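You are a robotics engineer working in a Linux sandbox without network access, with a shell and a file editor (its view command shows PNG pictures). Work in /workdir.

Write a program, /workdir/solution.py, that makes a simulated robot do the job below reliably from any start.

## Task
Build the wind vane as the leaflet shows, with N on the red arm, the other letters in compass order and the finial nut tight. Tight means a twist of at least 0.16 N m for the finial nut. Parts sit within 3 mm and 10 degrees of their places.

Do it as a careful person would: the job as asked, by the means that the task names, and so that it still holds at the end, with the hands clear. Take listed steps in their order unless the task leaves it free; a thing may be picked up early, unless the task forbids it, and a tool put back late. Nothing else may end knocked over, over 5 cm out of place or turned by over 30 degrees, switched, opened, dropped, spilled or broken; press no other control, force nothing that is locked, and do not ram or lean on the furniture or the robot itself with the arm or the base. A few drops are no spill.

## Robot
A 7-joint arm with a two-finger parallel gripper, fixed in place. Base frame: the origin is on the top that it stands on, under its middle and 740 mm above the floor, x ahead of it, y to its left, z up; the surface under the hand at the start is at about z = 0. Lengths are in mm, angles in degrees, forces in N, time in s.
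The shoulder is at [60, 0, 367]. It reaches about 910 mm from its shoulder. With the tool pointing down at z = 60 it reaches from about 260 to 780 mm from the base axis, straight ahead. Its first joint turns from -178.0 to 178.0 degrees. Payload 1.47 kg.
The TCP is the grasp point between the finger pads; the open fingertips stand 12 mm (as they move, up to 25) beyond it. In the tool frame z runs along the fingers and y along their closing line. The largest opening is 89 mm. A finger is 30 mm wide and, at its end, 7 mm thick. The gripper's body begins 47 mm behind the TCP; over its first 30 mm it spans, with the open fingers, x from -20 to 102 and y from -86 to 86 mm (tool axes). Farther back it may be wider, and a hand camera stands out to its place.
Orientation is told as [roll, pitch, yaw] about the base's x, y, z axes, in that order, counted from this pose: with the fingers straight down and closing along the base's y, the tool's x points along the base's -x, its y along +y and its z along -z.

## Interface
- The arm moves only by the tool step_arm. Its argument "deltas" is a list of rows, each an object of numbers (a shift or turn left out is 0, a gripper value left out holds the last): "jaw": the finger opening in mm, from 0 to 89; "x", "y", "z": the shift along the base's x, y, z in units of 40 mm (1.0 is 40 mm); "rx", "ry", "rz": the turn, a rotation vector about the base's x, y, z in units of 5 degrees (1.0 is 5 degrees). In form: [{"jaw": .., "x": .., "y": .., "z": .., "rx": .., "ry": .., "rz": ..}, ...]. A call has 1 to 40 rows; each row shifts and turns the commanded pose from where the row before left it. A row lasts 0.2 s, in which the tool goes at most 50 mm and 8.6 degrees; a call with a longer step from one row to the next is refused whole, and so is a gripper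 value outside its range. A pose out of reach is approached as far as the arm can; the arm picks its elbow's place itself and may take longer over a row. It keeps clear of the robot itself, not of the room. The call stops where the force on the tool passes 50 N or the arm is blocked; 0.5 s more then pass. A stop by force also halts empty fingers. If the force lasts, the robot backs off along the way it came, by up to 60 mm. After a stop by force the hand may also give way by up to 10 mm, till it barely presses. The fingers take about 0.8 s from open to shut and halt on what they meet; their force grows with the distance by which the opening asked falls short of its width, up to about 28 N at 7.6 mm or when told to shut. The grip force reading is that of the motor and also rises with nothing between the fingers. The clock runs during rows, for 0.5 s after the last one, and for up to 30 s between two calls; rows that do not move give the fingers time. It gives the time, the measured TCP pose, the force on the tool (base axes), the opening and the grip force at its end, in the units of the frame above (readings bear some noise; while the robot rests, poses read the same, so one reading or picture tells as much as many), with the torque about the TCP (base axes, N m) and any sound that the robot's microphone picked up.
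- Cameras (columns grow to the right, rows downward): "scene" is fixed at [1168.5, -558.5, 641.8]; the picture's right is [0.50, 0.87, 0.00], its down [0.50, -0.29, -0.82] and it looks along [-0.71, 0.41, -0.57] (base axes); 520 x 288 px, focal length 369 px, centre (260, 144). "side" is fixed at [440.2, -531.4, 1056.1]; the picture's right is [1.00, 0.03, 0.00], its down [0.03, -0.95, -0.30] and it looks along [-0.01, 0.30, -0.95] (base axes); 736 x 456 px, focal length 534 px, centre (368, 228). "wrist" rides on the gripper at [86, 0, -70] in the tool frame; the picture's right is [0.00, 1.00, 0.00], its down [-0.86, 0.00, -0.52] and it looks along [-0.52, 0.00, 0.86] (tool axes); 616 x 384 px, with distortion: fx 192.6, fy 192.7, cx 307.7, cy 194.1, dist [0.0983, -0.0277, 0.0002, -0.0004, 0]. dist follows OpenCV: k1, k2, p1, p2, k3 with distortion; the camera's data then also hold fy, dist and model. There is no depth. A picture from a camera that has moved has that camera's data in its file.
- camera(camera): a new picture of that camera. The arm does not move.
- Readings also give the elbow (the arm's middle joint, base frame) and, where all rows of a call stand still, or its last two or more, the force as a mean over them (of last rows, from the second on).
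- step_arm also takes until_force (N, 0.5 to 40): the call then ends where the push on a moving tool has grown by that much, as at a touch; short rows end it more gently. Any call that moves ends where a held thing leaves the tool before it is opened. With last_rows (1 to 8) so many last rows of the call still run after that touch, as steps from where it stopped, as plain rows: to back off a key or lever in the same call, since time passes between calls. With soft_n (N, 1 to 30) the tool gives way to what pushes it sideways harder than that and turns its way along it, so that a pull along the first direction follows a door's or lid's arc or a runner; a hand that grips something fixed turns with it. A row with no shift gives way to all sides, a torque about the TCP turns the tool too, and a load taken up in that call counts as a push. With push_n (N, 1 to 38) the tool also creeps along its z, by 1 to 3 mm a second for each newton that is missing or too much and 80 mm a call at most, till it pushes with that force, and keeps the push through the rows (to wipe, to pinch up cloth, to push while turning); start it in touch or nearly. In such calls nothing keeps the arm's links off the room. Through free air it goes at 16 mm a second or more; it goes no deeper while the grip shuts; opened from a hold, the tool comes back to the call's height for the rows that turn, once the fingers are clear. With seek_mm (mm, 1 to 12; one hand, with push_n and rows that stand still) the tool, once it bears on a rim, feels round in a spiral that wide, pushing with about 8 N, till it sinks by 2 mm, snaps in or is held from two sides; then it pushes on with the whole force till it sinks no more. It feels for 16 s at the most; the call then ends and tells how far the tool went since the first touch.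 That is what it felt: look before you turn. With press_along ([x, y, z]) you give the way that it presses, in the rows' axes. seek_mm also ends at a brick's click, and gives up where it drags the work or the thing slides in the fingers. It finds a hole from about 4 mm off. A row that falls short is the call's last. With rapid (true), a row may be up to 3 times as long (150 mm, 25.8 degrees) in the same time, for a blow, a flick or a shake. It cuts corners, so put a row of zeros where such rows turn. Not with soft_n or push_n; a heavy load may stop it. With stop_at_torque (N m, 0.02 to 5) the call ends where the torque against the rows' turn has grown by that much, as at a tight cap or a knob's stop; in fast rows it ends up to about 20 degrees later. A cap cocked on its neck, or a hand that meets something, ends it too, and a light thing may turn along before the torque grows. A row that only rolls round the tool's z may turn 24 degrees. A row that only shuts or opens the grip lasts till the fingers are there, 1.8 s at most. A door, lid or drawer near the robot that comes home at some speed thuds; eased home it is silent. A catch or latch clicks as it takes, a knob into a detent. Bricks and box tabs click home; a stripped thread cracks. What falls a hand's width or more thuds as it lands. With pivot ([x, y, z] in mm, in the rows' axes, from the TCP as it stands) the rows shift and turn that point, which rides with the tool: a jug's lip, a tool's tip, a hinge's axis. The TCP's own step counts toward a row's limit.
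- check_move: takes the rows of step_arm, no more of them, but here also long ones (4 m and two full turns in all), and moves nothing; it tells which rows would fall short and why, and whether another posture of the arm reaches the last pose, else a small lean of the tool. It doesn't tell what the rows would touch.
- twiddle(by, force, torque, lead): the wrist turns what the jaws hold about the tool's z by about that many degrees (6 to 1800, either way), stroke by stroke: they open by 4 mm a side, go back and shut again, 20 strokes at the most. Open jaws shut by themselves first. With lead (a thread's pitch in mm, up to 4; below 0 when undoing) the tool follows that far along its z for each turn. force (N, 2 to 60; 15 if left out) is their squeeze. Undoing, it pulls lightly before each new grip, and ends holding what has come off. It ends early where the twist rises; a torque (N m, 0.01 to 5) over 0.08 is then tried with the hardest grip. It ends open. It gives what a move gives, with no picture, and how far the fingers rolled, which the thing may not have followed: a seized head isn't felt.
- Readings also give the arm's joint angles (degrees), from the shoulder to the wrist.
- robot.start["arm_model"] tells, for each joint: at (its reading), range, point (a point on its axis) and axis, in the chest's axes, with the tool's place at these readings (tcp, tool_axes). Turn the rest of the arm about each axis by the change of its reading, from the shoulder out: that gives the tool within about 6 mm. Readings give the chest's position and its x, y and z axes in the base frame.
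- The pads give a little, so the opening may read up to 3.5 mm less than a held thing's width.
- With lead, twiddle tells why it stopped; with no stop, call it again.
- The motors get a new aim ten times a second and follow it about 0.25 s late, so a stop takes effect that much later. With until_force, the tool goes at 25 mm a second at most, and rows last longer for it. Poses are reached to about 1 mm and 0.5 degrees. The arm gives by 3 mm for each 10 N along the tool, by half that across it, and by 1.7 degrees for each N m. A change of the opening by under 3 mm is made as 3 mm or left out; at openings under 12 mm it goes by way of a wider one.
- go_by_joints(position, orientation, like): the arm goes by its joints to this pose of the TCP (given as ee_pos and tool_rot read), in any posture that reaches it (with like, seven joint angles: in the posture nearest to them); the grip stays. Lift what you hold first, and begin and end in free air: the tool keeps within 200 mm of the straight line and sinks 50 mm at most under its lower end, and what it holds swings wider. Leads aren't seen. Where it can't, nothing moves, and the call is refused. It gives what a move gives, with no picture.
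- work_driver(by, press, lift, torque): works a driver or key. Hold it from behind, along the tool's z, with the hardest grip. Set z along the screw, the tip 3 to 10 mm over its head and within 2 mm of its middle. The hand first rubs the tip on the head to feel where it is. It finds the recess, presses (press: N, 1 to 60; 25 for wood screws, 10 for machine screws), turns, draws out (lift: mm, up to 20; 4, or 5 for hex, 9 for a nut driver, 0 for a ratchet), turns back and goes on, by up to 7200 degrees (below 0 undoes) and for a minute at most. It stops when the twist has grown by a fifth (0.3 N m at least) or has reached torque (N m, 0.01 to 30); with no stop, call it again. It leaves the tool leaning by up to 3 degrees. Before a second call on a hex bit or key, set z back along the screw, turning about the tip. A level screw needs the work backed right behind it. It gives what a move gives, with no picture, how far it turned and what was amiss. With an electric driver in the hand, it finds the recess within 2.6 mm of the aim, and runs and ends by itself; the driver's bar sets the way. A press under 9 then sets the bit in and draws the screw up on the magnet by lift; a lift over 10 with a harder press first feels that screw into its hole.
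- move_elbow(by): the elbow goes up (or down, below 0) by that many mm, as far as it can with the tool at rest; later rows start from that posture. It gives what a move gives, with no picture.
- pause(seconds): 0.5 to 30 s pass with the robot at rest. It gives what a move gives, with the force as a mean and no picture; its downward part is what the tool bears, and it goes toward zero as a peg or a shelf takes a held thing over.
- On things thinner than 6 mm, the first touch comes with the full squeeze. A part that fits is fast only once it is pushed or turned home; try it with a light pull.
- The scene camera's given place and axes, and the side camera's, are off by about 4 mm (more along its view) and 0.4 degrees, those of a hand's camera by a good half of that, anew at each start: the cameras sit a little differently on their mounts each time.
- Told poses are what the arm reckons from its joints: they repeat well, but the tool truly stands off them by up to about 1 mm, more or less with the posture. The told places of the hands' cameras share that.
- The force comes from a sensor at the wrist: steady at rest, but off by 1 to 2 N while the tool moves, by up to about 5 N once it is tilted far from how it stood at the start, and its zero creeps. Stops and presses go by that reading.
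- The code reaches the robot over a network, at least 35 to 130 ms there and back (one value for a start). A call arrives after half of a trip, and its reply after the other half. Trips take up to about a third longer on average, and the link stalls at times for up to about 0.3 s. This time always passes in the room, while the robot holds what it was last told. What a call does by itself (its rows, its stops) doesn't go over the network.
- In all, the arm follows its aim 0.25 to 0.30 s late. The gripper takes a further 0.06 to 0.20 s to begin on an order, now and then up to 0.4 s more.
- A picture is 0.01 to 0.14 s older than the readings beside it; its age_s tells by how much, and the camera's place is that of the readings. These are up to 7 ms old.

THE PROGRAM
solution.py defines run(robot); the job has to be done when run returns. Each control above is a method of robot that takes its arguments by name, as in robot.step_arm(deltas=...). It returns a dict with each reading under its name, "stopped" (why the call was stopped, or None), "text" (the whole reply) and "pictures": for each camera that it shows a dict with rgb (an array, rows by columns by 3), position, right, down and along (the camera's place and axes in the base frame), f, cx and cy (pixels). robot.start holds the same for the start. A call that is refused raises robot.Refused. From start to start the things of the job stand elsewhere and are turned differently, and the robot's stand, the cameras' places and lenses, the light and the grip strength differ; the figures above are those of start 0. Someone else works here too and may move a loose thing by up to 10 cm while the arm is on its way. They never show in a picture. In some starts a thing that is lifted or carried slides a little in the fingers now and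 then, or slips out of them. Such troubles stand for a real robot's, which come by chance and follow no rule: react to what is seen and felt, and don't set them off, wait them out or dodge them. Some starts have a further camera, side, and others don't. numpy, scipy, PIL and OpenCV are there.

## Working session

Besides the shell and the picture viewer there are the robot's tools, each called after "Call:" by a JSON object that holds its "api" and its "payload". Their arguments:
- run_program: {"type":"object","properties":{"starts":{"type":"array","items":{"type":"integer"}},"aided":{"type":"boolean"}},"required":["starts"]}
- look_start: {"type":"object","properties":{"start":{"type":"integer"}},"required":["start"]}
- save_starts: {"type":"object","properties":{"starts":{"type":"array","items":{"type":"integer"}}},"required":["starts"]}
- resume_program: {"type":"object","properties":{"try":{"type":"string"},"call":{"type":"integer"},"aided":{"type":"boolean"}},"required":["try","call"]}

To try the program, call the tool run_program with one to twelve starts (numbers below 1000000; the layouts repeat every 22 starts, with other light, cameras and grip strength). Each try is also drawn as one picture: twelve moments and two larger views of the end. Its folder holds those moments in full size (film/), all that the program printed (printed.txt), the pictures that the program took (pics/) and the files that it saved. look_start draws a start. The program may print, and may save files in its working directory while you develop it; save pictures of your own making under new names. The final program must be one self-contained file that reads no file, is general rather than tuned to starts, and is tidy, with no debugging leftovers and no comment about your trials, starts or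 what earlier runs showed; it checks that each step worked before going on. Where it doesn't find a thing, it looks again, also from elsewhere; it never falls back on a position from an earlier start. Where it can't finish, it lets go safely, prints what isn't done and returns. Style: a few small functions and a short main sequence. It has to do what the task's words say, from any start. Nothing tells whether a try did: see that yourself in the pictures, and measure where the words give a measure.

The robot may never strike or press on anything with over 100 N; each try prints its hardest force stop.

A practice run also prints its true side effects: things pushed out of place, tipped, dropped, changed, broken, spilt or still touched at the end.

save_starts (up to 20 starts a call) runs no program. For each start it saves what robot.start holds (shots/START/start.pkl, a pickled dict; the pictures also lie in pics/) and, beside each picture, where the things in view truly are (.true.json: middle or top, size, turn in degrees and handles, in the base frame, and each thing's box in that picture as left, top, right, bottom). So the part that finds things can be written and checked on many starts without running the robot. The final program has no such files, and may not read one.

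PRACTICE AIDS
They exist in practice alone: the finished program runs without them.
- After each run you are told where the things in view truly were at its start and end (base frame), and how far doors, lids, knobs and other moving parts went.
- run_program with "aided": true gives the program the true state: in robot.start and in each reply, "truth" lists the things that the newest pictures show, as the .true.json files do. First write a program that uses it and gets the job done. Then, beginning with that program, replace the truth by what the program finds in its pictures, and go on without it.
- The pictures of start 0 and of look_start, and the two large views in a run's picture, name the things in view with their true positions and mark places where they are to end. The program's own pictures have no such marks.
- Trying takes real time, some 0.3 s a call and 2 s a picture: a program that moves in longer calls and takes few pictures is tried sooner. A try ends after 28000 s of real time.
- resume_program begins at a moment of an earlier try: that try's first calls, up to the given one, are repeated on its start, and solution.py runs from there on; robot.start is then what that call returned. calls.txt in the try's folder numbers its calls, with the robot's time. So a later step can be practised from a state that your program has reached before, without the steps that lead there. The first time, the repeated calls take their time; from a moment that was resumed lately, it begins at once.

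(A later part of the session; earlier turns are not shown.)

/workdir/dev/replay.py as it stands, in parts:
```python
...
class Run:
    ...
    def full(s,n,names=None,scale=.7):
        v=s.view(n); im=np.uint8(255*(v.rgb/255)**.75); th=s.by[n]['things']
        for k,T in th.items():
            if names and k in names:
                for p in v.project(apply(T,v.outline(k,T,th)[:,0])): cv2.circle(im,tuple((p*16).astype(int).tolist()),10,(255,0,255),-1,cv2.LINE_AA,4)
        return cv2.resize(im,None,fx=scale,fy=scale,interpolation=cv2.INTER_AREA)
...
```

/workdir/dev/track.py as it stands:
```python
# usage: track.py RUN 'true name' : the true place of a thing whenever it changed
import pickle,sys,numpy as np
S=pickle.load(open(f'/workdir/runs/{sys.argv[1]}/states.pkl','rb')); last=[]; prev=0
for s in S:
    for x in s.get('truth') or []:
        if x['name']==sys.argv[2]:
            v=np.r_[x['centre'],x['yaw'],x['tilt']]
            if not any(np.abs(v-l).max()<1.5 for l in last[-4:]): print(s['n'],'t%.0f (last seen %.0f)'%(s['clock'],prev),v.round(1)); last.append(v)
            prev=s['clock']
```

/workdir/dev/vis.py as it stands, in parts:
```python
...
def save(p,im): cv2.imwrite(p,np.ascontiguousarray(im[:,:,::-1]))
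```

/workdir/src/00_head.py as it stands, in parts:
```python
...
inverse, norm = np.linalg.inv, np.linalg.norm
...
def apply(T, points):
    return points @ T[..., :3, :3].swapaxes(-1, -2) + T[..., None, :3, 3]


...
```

Call:
{"api": "run_program", "payload": {"starts": [92,93,97,99,100,101,102,103], "aided": true}}

```text
start 92: the program ran to its end; ended at 1567 s after 840 calls; force stops 0; side effects: none; picture: runs/039_start92/film.png
truly, at the start (base frame, mm): north letter middle [650.0, 354.0, 27.0], turned 2.0 degrees; east letter middle [598.0, 483.0, 27.0], turned 133.0 degrees; south letter middle [491.0, 523.0, 27.0], turned -99.0 degrees; west letter middle [684.0, 401.0, 27.0], turned -60.0 degrees; ball bearing middle [425.0, 101.0, 5.0], turned 6.0 degrees; cup hub middle [582.0, 558.0, 11.0], turned 114.0 degrees; wind scoop middle [290.0, -3.0, 9.0], turned 146.0 degrees; wind scoop middle [306.0, 102.0, 30.0], turned 170.0 degrees; wind scoop middle [208.0, 45.0, 9.0], turned -137.0 degrees; hub cover middle [452.0, 27.0, 15.0], turned -79.0 degrees; fish vane middle [287.0, 347.0, 32.0], turned 42.0 degrees; finial nut middle [284.0, 262.0, 14.0], turned 68.0 degrees; cup board middle [256.0, 134.0, 10.0], turned -128.0 degrees; compass cross middle [484.0, 293.0, 73.0], turned -135.0 degrees; vane rest middle [306.0, 389.0, 12.0], turned -133.0 degrees
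truly, at the end (base frame, mm): north letter middle [559.0, 219.0, 41.0], turned -136.0 degrees; east letter middle [410.0, 219.0, 41.0], turned -135.0 degrees; south letter middle [410.0, 367.0, 41.0], turned -135.0 degrees; west letter middle [558.0, 367.0, 41.0], turned 46.0 degrees; ball bearing middle [484.0, 293.0, 55.0], turned 13.0 degrees; cup hub middle [484.0, 293.0, 71.0], turned -13.0 degrees; wind scoop middle [475.0, 246.0, 85.0], turned -103.0 degrees; wind scoop middle [448.0, 325.0, 85.0], turned 136.0 degrees; wind scoop middle [530.0, 309.0, 85.0], turned 17.0 degrees; hub cover middle [484.0, 293.0, 97.0], turned -87.0 degrees; fish vane middle [492.0, 301.0, 132.0], turned -134.0 degrees; finial nut middle [484.0, 293.0, 148.0], turned -60.0 degrees; compass cross middle [484.0, 293.0, 73.0], turned -135.0 degrees; leaflet middle [755.0, 64.0, 133.0], turned -136.0 degrees; vane rest middle [306.0, 389.0, 12.0], turned -133.0 degrees; cup board middle [256.0, 134.0, 10.0], turned -128.0 degrees
The wind vane is built.

start 93: the program ran to its end; ended at 1636 s after 870 calls; force stops 0; side effects: none; picture: runs/039_start93/film.png
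truly, at the start (base frame, mm): north letter middle [25.0, -222.0, 27.0], turned -62.0 degrees; east letter middle [83.0, -278.0, 27.0], turned 91.0 degrees; south letter middle [120.0, -173.0, 27.0], turned 109.0 degrees; west letter middle [95.0, -327.0, 27.0], turned -10.0 degrees; ball bearing middle [261.0, -62.0, 5.0], turned 100.0 degrees; cup hub middle [113.0, -393.0, 11.0], turned 10.0 degrees; wind scoop middle [660.0, -101.0, 9.0], turned -60.0 degrees; wind scoop middle [592.0, -268.0, 21.0], turned 80.0 degrees; wind scoop middle [632.0, -396.0, 9.0], turned -44.0 degrees; hub cover middle [752.0, -44.0, 15.0], turned 125.0 degrees; fish vane middle [320.0, -379.0, 32.0], turned -175.0 degrees; finial nut middle [509.0, -295.0, 14.0], turned -148.0 degrees; leaflet middle [373.0, 139.0, 133.0], turned -2.0 degrees
truly, at the end (base frame, mm): north letter middle [349.0, -111.0, 41.0], turned 0.0 degrees; east letter middle [454.0, -215.0, 41.0], turned 1.0 degrees; south letter middle [349.0, -320.0, 41.0], turned 1.0 degrees; west letter middle [245.0, -216.0, 41.0], turned -180.0 degrees; ball bearing middle [349.0, -215.0, 55.0], turned 143.0 degrees; cup hub middle [349.0, -215.0, 71.0], turned 118.0 degrees; wind scoop middle [391.0, -191.0, 85.0], turned 28.0 degrees; wind scoop middle [349.0, -263.0, 85.0], turned -92.0 degrees; wind scoop middle [307.0, -191.0, 85.0], turned 148.0 degrees; hub cover middle [349.0, -215.0, 97.0], turned -156.0 degrees; fish vane middle [338.0, -215.0, 132.0], turned 0.0 degrees; finial nut middle [349.0, -215.0, 148.0], turned 179.0 degrees; compass cross middle [349.0, -215.0, 73.0], turned 0.0 degrees; vane rest middle [356.0, -381.0, 12.0], turned -3.0 degrees; cup board middle [614.0, -277.0, 10.0],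 turned -5.0 degrees
The wind vane is built.

start 97: the program ran to its end; ended at 1514 s after 871 calls; force stops 0; side effects: none; picture: runs/039_start97/film.png
truly, at the start (base frame, mm): north letter middle [698.0, -198.0, 27.0], turned -180.0 degrees; east letter middle [722.0, 114.0, 27.0], turned -134.0 degrees; south letter middle [549.0, 189.0, 27.0], turned -7.0 degrees; west letter middle [808.0, -60.0, 27.0], turned 177.0 degrees; ball bearing middle [557.0, -218.0, 5.0], turned -27.0 degrees; cup hub middle [837.0, -208.0, 11.0], turned 177.0 degrees; wind scoop middle [315.0, 133.0, 9.0], turned 21.0 degrees; wind scoop middle [408.0, -47.0, 9.0], turned -61.0 degrees; wind scoop middle [367.0, -152.0, 9.0], turned -29.0 degrees; hub cover middle [217.0, -159.0, 15.0], turned -65.0 degrees; fish vane middle [560.0, 141.0, 32.0], turned -179.0 degrees; finial nut middle [486.0, -218.0, 14.0], turned 118.0 degrees; leaflet middle [576.0, -373.0, 133.0], turned 175.0 degrees; cup board middle [305.0, -15.0, 10.0], turned 180.0 degrees; compass cross middle [550.0, -35.0, 73.0], turned -180.0 degrees
truly, at the end (base frame, mm): north letter middle [550.0, -140.0, 41.0], turned 180.0 degrees; east letter middle [446.0, -35.0, 41.0], turned 180.0 degrees; south letter middle [550.0, 70.0, 41.0], turned 179.0 degrees; west letter middle [655.0, -35.0, 41.0], turned 179.0 degrees; ball bearing middle [550.0, -35.0, 55.0], turned -2.0 degrees; cup hub middle [550.0, -35.0, 71.0], turned 57.0 degrees; wind scoop middle [551.0, 13.0, 85.0], turned 87.0 degrees; wind scoop middle [592.0, -60.0, 85.0], turned -33.0 degrees; wind scoop middle [508.0, -58.0, 85.0], turned -153.0 degrees; hub cover middle [550.0, -35.0, 97.0], turned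 96.0 degrees; fish vane middle [561.0, -35.0, 132.0], turned -180.0 degrees; finial nut middle [550.0, -35.0, 148.0], turned -65.0 degrees; compass cross middle [550.0, -35.0, 73.0], turned 180.0 degrees; leaflet middle [576.0, -373.0, 133.0], turned 175.0 degrees; vane rest middle [561.0, 141.0, 12.0], turned -179.0 degrees; cup board middle [305.0, -15.0, 10.0], turned 180.0 degrees
The wind vane is built.

start 99: the program ran to its end; ended at 1810 s after 1144 calls; force stops 0; side effects: wv cup0 on the floor; picture: runs/039_start99/film.png
truly, at the start (base frame, mm): north letter middle [249.0, -140.0, 27.0], turned 115.0 degrees; east letter middle [112.0, -195.0, 27.0], turned -89.0 degrees; south letter middle [313.0, -122.0, 27.0], turned 119.0 degrees; west letter middle [215.0, -78.0, 27.0], turned -61.0 degrees; ball bearing middle [196.0, 128.0, 5.0], turned -9.0 degrees; cup hub middle [220.0, -205.0, 11.0], turned 109.0 degrees; wind scoop middle [716.0, 153.0, 10.0], turned 72.0 degrees; wind scoop middle [300.0, 139.0, 15.0], turned 26.0 degrees; wind scoop middle [533.0, 226.0, 30.0], turned -114.0 degrees; hub cover middle [509.0, 329.0, 15.0], turned -39.0 degrees; fish vane middle [371.0, -230.0, 20.0], turned 51.0 degrees; finial nut middle [576.0, 398.0, 14.0], turned -166.0 degrees; vane rest middle [448.0, -98.0, 12.0], turned 45.0 degrees
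truly, at the end (base frame, mm): north letter middle [289.0, 135.0, 41.0], turned 45.0 degrees; east letter middle [438.0, 134.0, 41.0], turned 45.0 degrees; south letter middle [437.0, -14.0, 41.0], turned 44.0 degrees; west letter middle [289.0, -14.0, 41.0], turned 45.0 degrees; ball bearing middle [363.0, 60.0, 55.0], turned -54.0 degrees; cup hub middle [363.0, 60.0, 71.0], turned 165.0 degrees; wind scoop middle [326.0, -136.0, -731.0], turned 28.0 degrees; wind scoop middle [374.0, 108.0, 84.0], turned 75.0 degrees; wind scoop middle [316.0, 46.0, 84.0], turned -165.0 degrees; hub cover middle [509.0, 329.0, 15.0], turned -39.0 degrees; fish vane middle [371.0, -230.0, 20.0], turned 51.0 degrees; finial nut middle [576.0, 398.0, 14.0], turned -166.0 degrees; cup board middle [602.0, 210.0, 10.0], turned 69.0 degrees; compass cross middle [363.0, 60.0, 73.0], turned 45.0 degrees; vane rest middle [448.0, -98.0, 12.0], turned 45.0 degrees
N: it slipped out
scoop 3: it is not where it was
scoop 3: it is not where it was
scoop 3: it is not to be seen
scoop 3: it is not to be seen
scoop 3: it is not to be seen
scoop 3: it is not to be seen
scoop 3: it is not to be seen
scoop 3: it is not to be seen
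scoop 3: it is not to be seen
scoop 3: it is not to be seen
scoop 3: it is not to be seen
scoop 3: it is not to be seen
scoop 3: it is not to be seen
scoop 3: it is not to be seen
Not done: scoop 3, cover, vane, nut

start 100: the program ran to its end; ended at 1616 s after 926 calls; force stops 0; side effects: none; picture: runs/039_start100/film.png
truly, at the start (base frame, mm): north letter middle [753.0, -241.0, 27.0], turned -87.0 degrees; east letter middle [492.0, 80.0, 27.0], turned 176.0 degrees; south letter middle [743.0, -135.0, 27.0], turned -66.0 degrees; west letter middle [751.0, -86.0, 27.0], turned -22.0 degrees; ball bearing middle [619.0, -313.0, 5.0], turned 109.0 degrees; cup hub middle [876.0, -157.0, 11.0], turned 147.0 degrees; wind scoop middle [200.0, -231.0, 9.0], turned -43.0 degrees; wind scoop middle [366.0, -93.0, 9.0], turned 90.0 degrees; wind scoop middle [305.0, -72.0, 21.0], turned -83.0 degrees; hub cover middle [222.0, -393.0, 15.0], turned 132.0 degrees; fish vane middle [778.0, 52.0, 20.0], turned 8.0 degrees; finial nut middle [377.0, 10.0, 14.0], turned 68.0 degrees; cup board middle [295.0, -128.0, 10.0], turned -179.0 degrees; leaflet middle [573.0, -466.0, 133.0], turned 174.0 degrees; compass cross middle [550.0, -135.0, 73.0], turned -180.0 degrees
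truly, at the end (base frame, mm): north letter middle [546.0, -239.0, 41.0], turned 180.0 degrees; east letter middle [442.0, -134.0, 41.0], turned -180.0 degrees; south letter middle [547.0, -30.0, 41.0], turned 180.0 degrees; west letter middle [651.0, -135.0, 41.0], turned 180.0 degrees; ball bearing middle [546.0, -134.0, 55.0], turned -105.0 degrees; cup hub middle [546.0, -134.0, 71.0], turned -63.0 degrees; wind scoop middle [504.0, -158.0, 85.0], turned -153.0 degrees; wind scoop middle [588.0, -158.0, 85.0], turned -33.0 degrees; wind scoop middle [547.0, -86.0, 85.0], turned 87.0 degrees; hub cover middle [546.0, -134.0, 97.0], turned 104.0 degrees; fish vane middle [557.0, -134.0, 132.0], turned 180.0 degrees; finial nut middle [546.0, -134.0, 148.0], turned -142.0 degrees; compass cross middle [546.0, -134.0, 73.0], turned 180.0 degrees; leaflet middle [573.0, -466.0, 133.0], turned 174.0 degrees; vane rest middle [550.0, 35.0, 12.0], turned 180.0 degrees; cup board middle [295.0, -128.0, 10.0], turned -179.0 degrees
The wind vane is built.

start 101: the program ran to its end; ended at 1656 s after 951 calls; force stops 0; side effects: none; picture: runs/039_start101/film.png
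truly, at the start (base frame, mm): north letter middle [734.0, -12.0, 27.0], turned 42.0 degrees; east letter middle [783.0, 346.0, 27.0], turned 156.0 degrees; south letter middle [737.0, 106.0, 27.0], turned -86.0 degrees; west letter middle [558.0, 390.0, 27.0], turned 0.0 degrees; ball bearing middle [709.0, 282.0, 5.0], turned -66.0 degrees; cup hub middle [782.0, 245.0, 11.0], turned 128.0 degrees; wind scoop middle [366.0, 230.0, 14.0], turned 12.0 degrees; wind scoop middle [556.0, 19.0, 9.0], turned 26.0 degrees; wind scoop middle [257.0, -68.0, 9.0], turned -127.0 degrees; hub cover middle [379.0, 45.0, 15.0], turned 82.0 degrees; fish vane middle [550.0, 333.0, 32.0], turned -175.0 degrees; finial nut middle [173.0, 50.0, 14.0], turned 179.0 degrees; leaflet middle [571.0, -186.0, 133.0], turned -180.0 degrees; compass cross middle [550.0, 165.0, 73.0], turned 180.0 degrees; cup board middle [305.0, 185.0, 10.0], turned -180.0 degrees; vane rest middle [551.0, 333.0, 12.0], turned -175.0 degrees
truly, at the end (base frame, mm): north letter middle [550.0, 60.0, 41.0], turned -180.0 degrees; east letter middle [445.0, 164.0, 41.0], turned -179.0 degrees; south letter middle [548.0, 270.0, 41.0], turned 180.0 degrees; west letter middle [654.0, 166.0, 41.0], turned 0.0 degrees; ball bearing middle [549.0, 165.0, 55.0], turned -38.0 degrees; cup hub middle [549.0, 165.0, 71.0], turned -62.0 degrees; wind scoop middle [549.0, 213.0, 85.0], turned 88.0 degrees; wind scoop middle [591.0, 141.0, 85.0], turned -32.0 degrees; wind scoop middle [507.0, 141.0, 85.0], turned -152.0 degrees; hub cover middle [549.0, 165.0, 97.0], turned -17.0 degrees; fish vane middle [560.0, 165.0, 132.0], turned -180.0 degrees; finial nut middle [549.0, 165.0, 148.0], turned 146.0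 degrees; compass cross middle [549.0, 165.0, 73.0], turned -180.0 degrees; vane rest middle [551.0, 333.0, 12.0], turned -175.0 degrees; leaflet middle [571.0, -186.0, 133.0], turned -180.0 degrees; cup board middle [305.0, 185.0, 10.0], turned 180.0 degrees
The wind vane is built.

start 102: the program ran to its end; ended at 1765 s after 987 calls; force stops 0; side effects: none; picture: runs/039_start102/film.png
truly, at the start (base frame, mm): north letter middle [892.0, 46.0, 27.0], turned -133.0 degrees; east letter middle [803.0, -110.0, 27.0], turned 113.0 degrees; south letter middle [583.0, -235.0, 27.0], turned -26.0 degrees; west letter middle [724.0, 95.0, 27.0], turned -174.0 degrees; ball bearing middle [777.0, 98.0, 5.0], turned -109.0 degrees; cup hub middle [722.0, -164.0, 11.0], turned -167.0 degrees; wind scoop middle [283.0, 91.0, 9.0], turned 33.0 degrees; wind scoop middle [272.0, 12.0, 17.0], turned -22.0 degrees; wind scoop middle [353.0, -214.0, 9.0], turned 142.0 degrees; hub cover middle [233.0, -203.0, 15.0], turned 68.0 degrees; fish vane middle [425.0, 135.0, 32.0], turned 0.0 degrees; finial nut middle [323.0, -332.0, 14.0], turned 158.0 degrees; vane rest middle [512.0, 155.0, 12.0], turned -178.0 degrees; cup board middle [308.0, -30.0, 10.0], turned 148.0 degrees; compass cross middle [550.0, -35.0, 73.0], turned -180.0 degrees
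truly, at the end (base frame, mm): north letter middle [550.0, -140.0, 41.0], turned 180.0 degrees; east letter middle [445.0, -35.0, 41.0], turned 180.0 degrees; south letter middle [550.0, 70.0, 41.0], turned -180.0 degrees; west letter middle [655.0, -35.0, 41.0], turned -1.0 degrees; ball bearing middle [550.0, -35.0, 55.0], turned -106.0 degrees; cup hub middle [550.0, -35.0, 71.0], turned 57.0 degrees; wind scoop middle [551.0, 14.0, 85.0], turned 87.0 degrees; wind scoop middle [592.0, -59.0, 85.0], turned -33.0 degrees; wind scoop middle [508.0, -58.0, 85.0], turned -154.0 degrees; hub cover middle [550.0, -35.0, 97.0], turned 166.0 degrees; fish vane middle [561.0, -35.0, 132.0], turned -180.0 degrees; finial nut middle [550.0, -35.0, 148.0], turned -4.0 degrees; compass cross middle [550.0, -35.0, 73.0], turned 180.0 degrees; leaflet middle [667.0, -375.0, 133.0], turned -178.0 degrees; vane rest middle [512.0, 155.0, 12.0], turned -178.0 degrees; cup board middle [308.0, -30.0, 10.0], turned 148.0 degrees
hub: it is not where it was
The wind vane is built.

start 103: the program ran to its end; ended at 1562 s after 906 calls; force stops 0; side effects: none; picture: runs/039_start103/film.png
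truly, at the start (base frame, mm): north letter middle [722.0, 157.0, 27.0], turned 32.0 degrees; east letter middle [810.0, 28.0, 27.0], turned 148.0 degrees; south letter middle [890.0, 109.0, 27.0], turned 169.0 degrees; west letter middle [753.0, -2.0, 27.0], turned 87.0 degrees; ball bearing middle [673.0, -214.0, 5.0], turned -153.0 degrees; cup hub middle [850.0, -115.0, 11.0], turned -158.0 degrees; wind scoop middle [291.0, 122.0, 9.0], turned -139.0 degrees; wind scoop middle [371.0, 152.0, 9.0], turned 76.0 degrees; wind scoop middle [293.0, -28.0, 21.0], turned 81.0 degrees; hub cover middle [238.0, -277.0, 15.0], turned -27.0 degrees; fish vane middle [543.0, 133.0, 32.0], turned 176.0 degrees; finial nut middle [431.0, -218.0, 14.0], turned -52.0 degrees; vane rest middle [544.0, 133.0, 12.0], turned 176.0 degrees; cup board middle [333.0, -68.0, 10.0], turned -175.0 degrees; compass cross middle [550.0, -35.0, 73.0], turned -180.0 degrees
truly, at the end (base frame, mm): north letter middle [551.0, -140.0, 41.0], turned -180.0 degrees; east letter middle [446.0, -35.0, 41.0], turned 180.0 degrees; south letter middle [550.0, 69.0, 41.0], turned 179.0 degrees; west letter middle [655.0, -35.0, 41.0], turned -1.0 degrees; ball bearing middle [550.0, -35.0, 55.0], turned -142.0 degrees; cup hub middle [550.0, -35.0, 71.0], turned 55.0 degrees; wind scoop middle [508.0, -57.0, 85.0], turned -154.0 degrees; wind scoop middle [591.0, -61.0, 85.0], turned -34.0 degrees; wind scoop middle [552.0, 13.0, 85.0], turned 85.0 degrees; hub cover middle [550.0, -35.0, 97.0], turned -92.0 degrees; fish vane middle [561.0, -35.0, 132.0], turned 180.0 degrees; finial nut middle [550.0, -35.0, 148.0], turned -179.0 degrees; compass cross middle [550.0, -35.0, 73.0], turned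 180.0 degrees; leaflet middle [643.0, -372.0, 133.0], turned -178.0 degrees; vane rest middle [544.0, 133.0, 12.0], turned 176.0 degrees; cup board middle [333.0, -68.0, 10.0], turned -175.0 degrees
scoop 3: the hand met something
The wind vane is built.
```

```bash
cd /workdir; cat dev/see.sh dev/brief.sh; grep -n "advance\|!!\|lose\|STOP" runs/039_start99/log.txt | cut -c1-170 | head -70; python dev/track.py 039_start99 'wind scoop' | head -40
```

```text
#!/bin/bash
# usage: see.sh run [from-time to-time]  : log without nudges
awk -v a=${2:-0} -v b=${3:-99999} '$1>=a && $1<=b' /workdir/runs/$1/log.txt | grep -v '^ *[0-9]* *\. ' | grep -v -e 'direct_plan None' -e '  direct_plan [A-Za-z]' | cut -c1-${W:-210}
#!/bin/bash
# usage: brief.sh run from to : the gist of a log
W=${W:-190} /workdir/dev/see.sh $1 $2 $3 | grep -vE "fit cross|-> look|^ *[0-9]* *(lower|press|release|carry|-> lower|confirm|slide_on|set_down|fit_bearing|screw_on_nut|inspect|grip) " | uniq -f1
23:   66  advance N
60:  187  advance N
72:  216   STOP stopped in row 4: the held thing left the tool; the commanded pose is now the measured one [ 249.4 -137.7   90.7] [0.  0.  0.1] 0.0
75:  216    !! carry it slipped out
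76:  216   !! slide_on it slipped out
80:  218    lose N
83:  239  !! advance it slipped out
84:  239  advance N
131:  359  advance E
163:  437  advance W
240:  581  advance S
276:  654  advance bearing
382:  842  advance hub
439:  956  advance scoop 1
478: 1032  advance scoop 2
518: 1119  advance scoop 3
530: 1153   !! grip it is not where it was
531: 1153  !! advance it is not where it was
532: 1153  advance scoop 3
567: 1226  advance scoop 3
570: 1241    lose scoop 3
571: 1241   !! inspect it is not where it was
572: 1241  !! advance it is not where it was
573: 1241  advance scoop 3
585: 1306  !! advance it is not to be seen
586: 1306  advance scoop 3
596: 1353  !! advance it is not to be seen
597: 1353  advance scoop 3
607: 1402  !! advance it is not to be seen
608: 1402  advance scoop 3
618: 1444  !! advance it is not to be seen
619: 1444  advance scoop 3
630: 1487  !! advance it is not to be seen
631: 1487  advance scoop 3
642: 1535  !! advance it is not to be seen
643: 1535  advance scoop 3
653: 1580  !! advance it is not to be seen
654: 1580  advance scoop 3
665: 1620  !! advance it is not to be seen
666: 1620  advance scoop 3
677: 1671  !! advance it is not to be seen
678: 1671  advance scoop 3
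689: 1718  !! advance it is not to be seen
690: 1718  advance scoop 3
700: 1762  !! advance it is not to be seen
701: 1762  advance scoop 3
711: 1810  !! advance it is not to be seen
1 t4 (last seen 0) [716. 153.  10.  72.  90.]
1 t4 (last seen 4) [300. 139.  15.  26.  98.]
1 t4 (last seen 4) [ 533.  226.   30. -114.    0.]
24 t163 (last seen 163) [ 146. -400.   47.  151.   90.]
25 t190 (last seen 190) [ 146. -401.    9.  150.   90.]
26 t195 (last seen 190) [716. 153.  10.  72.  90.]
82 t990 (last seen 990) [375. 108. 134.  75.   1.]
82 t990 (last seen 990) [ 533.  226.   30. -114.    0.]
83 t1024 (last seen 1024) [374. 108.  84.  75.   5.]
89 t1074 (last seen 1074) [ 316.   47.  133. -167.    2.]
90 t1110 (last seen 1074) [716. 153.  10.  72.  90.]
90 t1110 (last seen 1110) [ 316.   46.   84. -165.    5.]
95 t1153 (last seen 1142) [748. 211.  10.  70.  90.]
95 t1153 (last seen 1153) [374. 108.  84.  75.   5.]
100 t1200 (last seen 1184) [ 145. -399.   69.  119.   90.]
101 t1230 (last seen 1200) [ 326. -136. -731.   28.   90.]
101 t1230 (last seen 1230) [ 316.   46.   84. -165.    5.]
```

View /workdir/runs/039_start99/film.png

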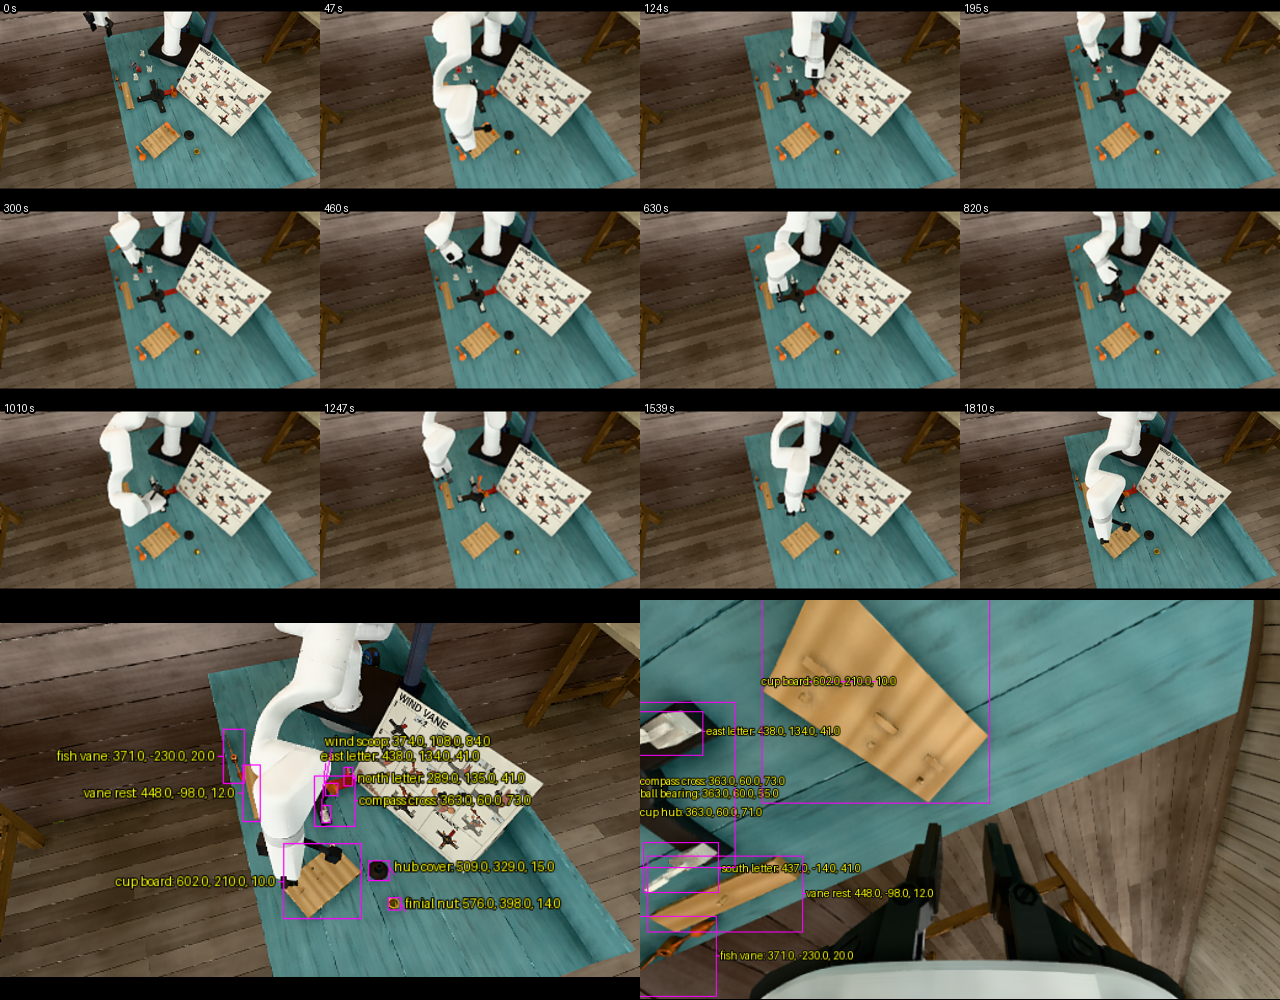

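```bash
cd /workdir && W=200 dev/see.sh 039_start99 1115 1245 | head -70; cat src/30_grips.py src/35_seats.py
```

```text
 1119     -> look views[90, 91] 1s
 1119     fit cross [90, 91] share 0.56 moved [0.1 0.2 0.8] [-0.1  0.  -0.1] err[ 0.8  0.9 -0.2][-0. -0.  0.]
 1119     spin hub [-0.2  0.1 -2.1] err[ 0.5  1.1 -0.4][ 0. -2.] yaw on cross -2
 1119     fit scoop 2 [90, 91] share 0.68 moved [ 0.6 -2.  -2.3] [ 0.5 -4.4  2.9] err[ 1.  -0.2 -0.4][ 1. -4.  1.]
 1119  advance scoop 3
 1119   inspect scoop 3
 1142    -> look views[92, 93, 94] 3s
 1142    -> search scoop 0.93 err[0.3 2.2 0.2][-0.  0. -0.] scoop 0.74 err[-0.8  2.8  1.4][ -8. -12.   2.] scoop 0.59 err[ 1.7  0.8 -1.7][11. 22. -4.] 1s
 1142   staging_plan scoop 3
 1142    -> direct_plan Plan(Hold(w36 c34 skew0) lean 70 at [375.8  47.9  67.6] up [ 0. -0.  1.]) 1s
 1142   -> staging_plan Plan(Hold(w14 c47 skew0) lean 55 at [ 156.3 -380.8   62.2] up [-0.9 -0.4  0. ]) 1s
 1142   grip scoop 3 Hold(w14 c47 skew0)
 1153    fit scoop 3 [95] share 0.11 moved [-1.9 -0.5 -0.2] [-0.   0.   0.5] err[-1.5  1.9 -0.4][-2. -1.  1.]
 1153   !! grip it is not where it was
 1153  !! advance it is not where it was
 1153  advance scoop 3
 1153   inspect scoop 3
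 1175    -> look views[96, 97, 98] 4s
 1175    -> search scoop 0.85 err[0.2 1.3 0.7][-1.  0.  1.] scoop 0.71 err[-0.8  1.6  1.7][ -9. -10.   3.] scoop 0.48 err[ 1.2 -0.8 -2.2][18. 31. -6.] 1s
 1175   staging_plan scoop 3
 1175    -> direct_plan Plan(Hold(w36 c34 skew0) lean 70 at [375.8  47.9  67.6] up [ 0. -0.  1.]) 1s
 1175   -> staging_plan Plan(Hold(w14 c44 skew0) lean 55 at [ 166.6 -399.5   62.2] up [-0.9 -0.4  0. ]) 1s
 1175   grip scoop 3 Hold(w14 c44 skew0)
 1184    fit scoop 3 [99] share 0.77 moved [ 0.8  0.1 -0.1] [-0.3 -0.  -0.1] err[1.  1.4 0.6][-1.  0.  1.]
 1188    shut 13.7 F [0.  0.3 0.7] lean 59
 1192   set_down scoop 3 Plan(Hold(w14 c44 skew0) lean 55 at [ 166.6 -399.5   62.2] up [-0.9 -0.4  0. ])
 1192    carry scoop 3 Plan(Hold(w14 c44 skew0) lean 55 at [ 166.6 -399.5   62.2] up [-0.9 -0.4  0. ]) 0
 1200    INHAND scoop 3 100 lean 55 camup -0.8 nominal err[ 1.1 -0.5 -0.7][-94. -53.   1.] used err[ 1.4 -0.3 -0.9][-93. -53.   0.] w 13.7
 1202    lower inf
 1223    -> lower True 0s
 1223    release scoop 3 Hold(w14 c44 skew0)
 1226  advance scoop 3
 1226   inspect scoop 3
 1241    -> look views[101, 102, 103] 1s
 1241    lose scoop 3
 1241   !! inspect it is not where it was
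 1241  !! advance it is not where it was
 1241  advance scoop 3
 1241   find_on_cross scoop 3


# ---------------------------------------------------------------- ways to hold and to move a part

# tool: its pose in the frame of the held part; aim: the same before the jaws have squared the part up.
Hold = namedtuple('Hold', 'tool aim width opening cost')
# place: where the part is let go; end: the pose that it then settles into.
Plan = namedtuple('Plan', 'hold place end')


def round_sites(height, width, depths, cost=0):
    return [(height * Z, spin(2, a) @ Y, width, depths, cost) for a in range(0, 180, 15)]


def letter_sites(width):
    return [(34 * Z, Y, 5, (14, 9, 4), 0), (10 * Z, Y, 18, (6, 4), 10), (10 * Z, X, 30, (6, 4), 15),
            *[((0, y, 14), X, 30, (3, 1.5), 35) for y in (-5.3, 5.3)],
            *[(46 * Z, X, width, (8,), 40)] * (width > 0)]


# Where a part can be pinched: middle, closing line, width, how deep the pads go (best first), cost.
SITES = {
    'N': letter_sites(28), 'E': letter_sites(25), 'W': letter_sites(0), 'S': letter_sites(25),
    'bearing': round_sites(5.2, 26, (3.5,)),
    'hub': round_sites(5.2, 54, (3.5,)),
    'scoop': [(7 * Z, Y, 15, (5, 3.5), 0), (7 * Z, Z, 14, (5, 3.5), 0), ((21, 0, 9), Z, 7.6, (4,), 20),
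              *[((51.7, y, 18.9), spin(1, a) @ X, 35.6, depths, cost + abs(a)) for a in (-60, -30, 0, 12, 24, 60, 90)
                for y, depths, cost in ((-5.5, (7, 5.5, 4), 5), (-2.5, (3,), 65))]],
    'cover': round_sites(19, 19, (8, 5)) + round_sites(2, 54, (7, 3.5), 30),
    'vane': [(12 * Z, Y, 20, (8, 4), 0), (17.5 * Z, Y, 20, (4,), 25), (11 * Z, Z, 22, (6, 4), 20), (20 * Z, X, 20, (3.5,), 50)],
    'nut': round_sites(9, 28, (6, 4)) + round_sites(11, 28, (3,), 30),
}
FIRM, HOVER = 62, 45


@cache
def holds(part):
    """All holds of a kind of part in which only the pads touch it, as arrays."""
    own, found = Space({part: pose()}, -np.inf), []
    for middle, across, width, depths, cost in SITES[part]:
        ahead = unit(np.cross(across, np.cross(across, Z + 1e-6 * X)))
        for sign, side, depth in product((1, -1), (0, -6, 6, -10, 10, -12.5, 12.5), depths):
            axes = np.column_stack([np.cross(sign * across, ahead), sign * across, ahead])
            tools = pose(middle, axes @ spin(1, np.arange(0, 360, 10))) @ pose((side, 0, depth - tip(width)))
            tools = tools[own.room(tools, hand_balls(width + 3)) > 1]
            found += [(T, T, width, width + 12, cost + abs(side) + 2 * (depths[0] - depth)) for T in tools]
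    return Hold(*map(np.array, zip(*found)))


def some(options, rows):
    return Hold(*[column[rows] for column in options])


def with_skewed(part, lying):
    """The holds of a part, and those that come at a thin place askew, so that the jaws turn it."""
    options = [holds(part)]
    thin = some(options[0], options[0].width < 10)
    pinch = (thin.tool @ pose(18 * Z))[:, :3, 3]
    for turn in (-36, -18, 18, 36):
        aims = pose(pinch, turn_matrix(turn * lying[2, :3])) @ shifted(thin.tool, -pinch)
        skewed = thin._replace(aim=aims, opening=thin.opening + 24, cost=thin.cost + 40 + abs(turn))
        options.append(some(skewed, Space({part: pose()}, -np.inf).room(aims, hand_balls(40)) > 2))
    return Hold(*map(np.concatenate, zip(*options)))


def lean(tools):
    return np.degrees(np.arccos(np.clip(-tools[..., 2, 2], -1, 1)))


def pose_cost(tools, width):
    """Low for a tool that stands steeply, with level pads and its camera above; endless out of reach or in the bench."""
    x, y, z, height = np.moveaxis(tools[..., 2, :], -1, 0)
    tips = height + (tip(width) - 3.5) * z - 12.5 * abs(x) - (width / 2 + 3.5) * abs(y) - 3.5
    cost = lean(tools) ** 2 / 120 + 25 * abs(y) + 30 * np.maximum(-x, 0)
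    return np.where(in_reach(tools) & (lean(tools) < 72) & (tips > 1) & (lowest(tools, CAMERA) > 5), cost, np.inf)


def squeeze_cost(space, tools, options):
    """Low for holds with room for the hand, both open and shut; endless for those without."""
    cost = np.full(len(tools), np.inf)
    for width, opening in set(zip(options.width, options.opening)):
        rows = np.flatnonzero((options.width == width) & (options.opening == opening))
        for shape, least in ((BODY, 5), (hand_balls(width), 1), (hand_balls(opening), 1)):
            room = space.room(tools[rows], shape)
            rows, room = rows[room > least], room[room > least]
        cost[rows] = 5 * np.maximum(5 - room, 0)
    return cost


def swept(path):
    return np.array([tool for A, B in zip(path, path[1:]) for tool in between(A, B, 8, 8)])


def passable(space, hold, path):
    """Whether the open hand and the arm can follow a path."""
    return space.room(swept(path), hand_balls(hold.opening)).min() > 1 and len(space.ways(*path)[0]) > 0


def on_top(name, T):
    """A part's pose for planning: raised where it seems to reach into the bench."""
    return shifted(T, max(-0.6 - apply(T, surface(name))[:, 2].min(), 0) * Z)


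def pick_path(space, name, hold, lying):
    """The way to a hold and on with the part: straight up, or else out from under something. None without one."""
    tool, load = lying @ hold.aim, load_balls(name, inverse(hold.aim))
    lifted, eased = shifted(tool, 14 * Z), shifted(tool, 3 * Z)
    lifts = [(lifted, shifted(tool, HOVER * Z)), (lifted, backed(lifted, HOVER)), (eased, backed(eased, HOVER))]
    lifts += [(eased, shifted(eased, aside), shifted(tool, aside + HOVER * Z))
              for aside in spin(2, range(0, 360, 45)) @ (60 * X)]
    lifts.sort(key=lambda lift: max(-0.5 - space.room(swept(lift), load).min(), 0))
    paths = [(backed(tool, HOVER), tool, *lift) for lift in lifts[:3]]
    return next((path for path in paths if passable(space, hold, path)), None)


def place_path(tool, drop):
    return shifted(tool, drop * Z), tool, backed(tool, HOVER)


def usable(space, options, lying):
    """The holds that the hand has room for where the part lies."""
    options = some(options, np.isfinite(pose_cost(lying @ options.aim, options.width)))
    tools = lying @ options.aim
    options = options._replace(cost=options.cost + pose_cost(tools, options.width) + squeeze_cost(space, tools, options))
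    return some(options, np.isfinite(options.cost))


def plans(things, name, options, drop, places, ends, extra=0):
    """Plans that the arm can manage, one for each end and the best first. A part not among the things is in hand."""
    space, lying = Space(without(things, name)), on_top(name, things[name]) if name in things else None
    options = options if lying is None else usable(space, options, lying)
    pickable = cache(lambda row: lying is None or pick_path(space, name, some(options, row), lying))
    cost = options.cost[:, None] + extra + np.array([pose_cost(place @ options.tool, options.width) for place in places]).T
    for _ in range(8):
        rows, spots = np.nonzero(np.isfinite(cost))
        cheapest = np.argsort(cost[rows, spots])[:1500]
        rows, spots = rows[cheapest], spots[cheapest]
        tools = places[spots] @ options.tool[rows]
        total, cost[rows, spots] = cost[rows, spots] + squeeze_cost(space, tools, some(options, rows)), np.inf
        while np.isfinite(total).any():
            i = total.argmin()
            hold, spot = some(options, rows[i]), spots[i]
            alike = np.less(np.transpose(gap(hold.aim, options.aim)), (7, 5)).all(1)
            if not pickable(rows[i]):
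                alike &= (len(alike) > 200) | (np.arange(len(alike)) == rows[i])
                cost[alike] = total[alike[rows]] = np.inf
            elif not passable(space, hold, place_path(tools[i], drop)):
                cost[alike, spot] = total[alike[rows] & (spots == spot)] = np.inf
            else:
                yield Plan(hold, places[spot], ends[spot])
                same = (ends == ends[spot]).all((1, 2))
                cost[:, same] = total[same[spots]] = np.inf


# ---------------------------------------------------------------- where the parts go

STEPS = ['N', 'E', 'W', 'S', 'bearing', 'hub', 'scoop 1', 'scoop 2', 'scoop 3', 'cover', 'vane', 'nut']
HEIGHTS = {'bearing': 50, 'hub': 60, 'cover': 82, 'vane': 112, 'nut': 134}
TURNS = {**dict.fromkeys('NES', [0]), 'W': [0, 180], 'hub': [0, 120, 240], 'vane': [0]}
TILTS = {'bearing': [45], 'hub': [40, 60], 'cover': [40, 60], 'nut': [20]}
SIDES = {'hub': 90, 'cover': 125, 'nut': 90}
THREAD, FORK, NUT_TORQUE, NUT_LEAD = 12, 13, 0.21, 1.5
# A part may slide down in the fingers by SAG, so it is carried to a LOFT above its place.
SAG, LOFT = 25, 35
BENCH = (-500, 540), (-240, 390)


def carrier(name):
    return 'hub' if kind(name) == 'scoop' else 'cross'


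def seats(things, name):
    """The poses in which a part may end, as the leaflet shows it."""
    if kind(name) == 'scoop':
        pegs = things['hub'] @ yawed(PEG_ANGLES) @ pose((PEG_RADIUS, 0, 8))
        others = np.array(list(without(things, name).values()))
        return np.array([peg for peg in pegs if gap(peg, others)[0].min() > 10])
    at = (*np.multiply(TABS[name], TAB_RADIUS), ARM_TOP) if name in TABS else HEIGHTS[name] * Z
    return things['cross'] @ pose(at, spin(2, TURNS.get(name, range(0, 360, 30))))


def sits(things, name):
    """Whether a part stands on its seat; the hub and what it carries may have turned about the mast."""
    T = inverse(things['cross']) @ things[name]
    if name in TABS:
        return np.less(gap(things[name], seats(things, name)), [[3], [10]]).all(0).any()
    place = (PEG_RADIUS, HEIGHTS['hub'] + 8) if carrier(name) == 'hub' else (0, HEIGHTS[name])
    return norm(np.subtract((norm(T[:2, 3]), T[2, 3]), place)) < 3 and T[2, 2] > np.cos(np.radians(10))


def on_mast(things, name):
    T = inverse(things['cross']) @ things[name]
    return norm(T[:2, 3]) < 4 and T[2, 2] > np.cos(np.radians(15))


def centred(things, name):
    """A part's pose set right on the mast, turned as it is."""
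    yaw = heading((inverse(things['cross']) @ things[name])[:3, 0])
    return things['cross'] @ pose(HEIGHTS[name] * Z, spin(2, yaw))


def distance(T, name, U, other):
    return cKDTree(apply(T, surface(name))).query(apply(U, surface(other)))[0].min()


def entry(name):
    """How far above its seat a part first meets its tab, its peg or the mast."""
    return MAST_TOP - HEIGHTS[name] if name in HEIGHTS else 11.5


def direct_plan(things, name):
    """A plan that takes a part from where it lies onto its seat; bearing and nut only need starting."""
    options, places, drop = holds(kind(name)), seats(things, name), entry(name)
    camera_below = np.maximum(-options.tool[:, 2, 0], 0)
    options = some(options._replace(cost=options.cost + 80 * camera_below), options.cost < FIRM)
    if name in ('bearing', 'nut'):
        places, drop = shifted(places, (drop - 3) * Z), 3
    if name == 'nut':
        options = some(options, (options.tool[:, 2, 2] < -0.999) & (norm(options.tool[:, :2, 3], axis=1) < 0.1))
    return next(plans(things, name, options, drop + LOFT, places, places), None)


def free_spots(things, name, near):
    """A few clear places on the bench within easy reach."""
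    spots = patch(things['cross'], (-480, 480), (-170, 190), 20).reshape(-1, 3)
    room = Space(without(things, name)).tree.query(spots)[0] - min(bounds(name)[1], 90)
    cost = abs(norm(spots, axis=1) - 500) + 6 * np.maximum(60 - room, 0) + 0.2 * norm(spots - near, axis=1)
    cost[norm(spots - things['cross'][:3, 3], axis=1) < 170] = np.inf
    chosen = []
    for _ in range(3):
        chosen.append(spots[cost.argmin()])
        cost[norm(spots - chosen[-1], axis=1) < 120] = np.inf
    return chosen


def attitudes(part):
    """Ways to right a part on the bench: the turn and the height in which it is let go, and their cost."""
    if part == 'scoop':
        turns = [(spin(0, -roll) @ spin(2, pitch), abs(roll - 90) + abs(pitch))
                 for roll, pitch in [*product([90], (0, 40, -40, 65, -65)), *product((45, 135, 0), [0])]]
    else:
        turns = [(np.eye(3), 0)] + [(spin(0, tilt) @ spin(2, a), 20 + tilt)
                                    for tilt in TILTS.get(part, ()) for a in range(0, 360, 30)]
    return [(R, height, cost + 8 * height) for height in (0, 6) for R, cost in turns]


def bench_plans(things, name, options, lying, count):
    """Plans that set a part down within easy reach: so many that right it, that lay it on its side, that leave it as it lies."""
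    def laid(R, height):
        return pose(height * Z - (*(R @ bounds(name)[0])[:2], (surface(name) @ R[2]).min()), R)

    spots = np.vstack([pose(spot, spin(2, range(0, 360, 30))) for spot in free_spots(things, name, lying[:3, 3])])
    on_side = [(spin(0, SIDES[name]) @ spin(2, a), 0, 0) for a in range(0, 360, 60) if name in SIDES and lying[2, 2] < -0.65]
    for ways in filter(None, (attitudes(kind(name)), on_side, [(lying[:3, :3], 0, 0)])):
        places = spots[:, None] @ [laid(R, height) for R, height, _ in ways]
        costs = [cost for _, _, cost in ways] + RANDOM.uniform(0, 15, (len(spots), 1))
        ends = np.repeat(places[:, 0], len(ways), 0)
        yield from islice(plans(things, name, options, LOFT, places.reshape(-1, 4, 4), ends, costs.ravel()), count)


def staging_plan(things, name, onward=direct_plan):
    """A plan that sets a part down so that onward, if given, finds a plan from there."""
    options, count = with_skewed(kind(name), things[name]), 14 if onward is direct_plan else 5
    for plan in bench_plans(things, name, options, things[name], count):
        if not onward or onward({**things, name: plan.end}, name):
            return plan


def parking_plan(things, name, hold, lying):
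    """A plan that sets the held part down."""
    return next(bench_plans(things, name, Hold(*map(np.array, zip(hold))), lying, 1), None)
```

```bash
cd /workdir && awk '$1>=1200 && $1<=1227' runs/039_start99/log.txt | cut -c1-150; ls runs/039_start99/film; cat > /tmp/v.py <<'EOF'
exec(open('/workdir/dev/replay.py').read())
R=Run('039_start99')
cross=R.by[100]['things']['cross']
print(apply(inverse(cross),np.array([[145,-399,0],[166.6,-399.5,0]])))
ims=[R.full(n,None,.62) for n in (24,25,100,101,102,103)]
save('/tmp/a.png',np.vstack([np.hstack(ims[:2]),np.hstack(ims[2:4]),np.hstack(ims[4:])]))
EOF
python /tmp/v.py
```

```text
 1200    INHAND scoop 3 100 lean 55 camup -0.8 nominal err[ 1.1 -0.5 -0.7][-94. -53.   1.] used err[ 1.4 -0.3 -0.9][-93. -53.   0.] w 13.7
 1202    . 0.0 [ 174.  -424.8   98.3] F [-0.4 -0.2  0.5] 13.7
 1202    lower inf
 1203     . [-0.6  0.1 -8. ] [ 172.9 -424.7   89.9] F [-0.1 -0.1  0.6] 13.7
 1205     . [ 0.1  0.  -8. ] [ 173.1 -424.9   81.8] F [-0.5  0.   0.3] 13.7
 1206     . [ 0.   0.2 -8. ] [ 173.1 -424.5   73.9] F [-0.3  0.   0. ] 13.7
 1207     . [-0.  -0.1 -3.4] [ 173.2 -424.4   70.7] F [-0.2 -0.2  0.3] 13.7
 1209     . [-0.1 -0.2 -0.9] [ 173.2 -424.4   70.8] F [-0.2  0.   0.4] 13.7
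 1210     . [-0.1 -0.2 -0.9] [ 173.5 -424.5   69.4] F [-0.1 -0.1  0.4] 13.7
 1212     . [-0.3 -0.1 -0.9] [ 173.1 -425.8   68.5] F [-0.1 -0.1  0.4] 13.7
 1213     . [-0.   0.8 -0.9] [ 173.  -424.2   67.4] F [-0.1 -0.6  0.3] 13.7
 1214     . [ 0.  -0.1 -0.9] [ 173.1 -424.2   66.2] F [-0.2 -0.3  0.2] 13.7
 1216     . [ 0.  -0.  -0.9] [ 173.  -424.1   66.2] F [-0.3 -0.1  0.5] 13.7
 1217     . [ 0.   0.  -0.9] [ 173.1 -424.2   65.3] F [-0.3  0.   0.4] 13.7
 1218     . [ 0.   0.  -0.9] [ 173.1 -424.3   64.3] F [-0.2  0.   0.4] 13.7
 1220     . [ 0.   0.  -0.9] [ 172.8 -424.    63.3] F [-0.3 -0.1  0.6] 13.7
 1221     . [ 0.   0.  -0.9] [ 172.8 -424.    63.3] F [-0.2  0.   0.7] 13.7
 1223     . [ 0.   0.  -0.9] [ 173.2 -424.5   62.2] F [0.  0.  0.2] 13.7
 1223    -> lower True 0s
 1223    release scoop 3 Hold(w14 c44 skew0)
 1226  advance scoop 3
 1226   inspect scoop 3
00_0s.png
01_47s.png
02_124s.png
03_195s.png
04_300s.png
05_460s.png
06_630s.png
07_820s.png
08_1010s.png
09_1247s.png
10_1539s.png
11_1810s.png
[[-480.17 -169.75    0.3 ]
 [-465.28 -185.4     0.27]]
```

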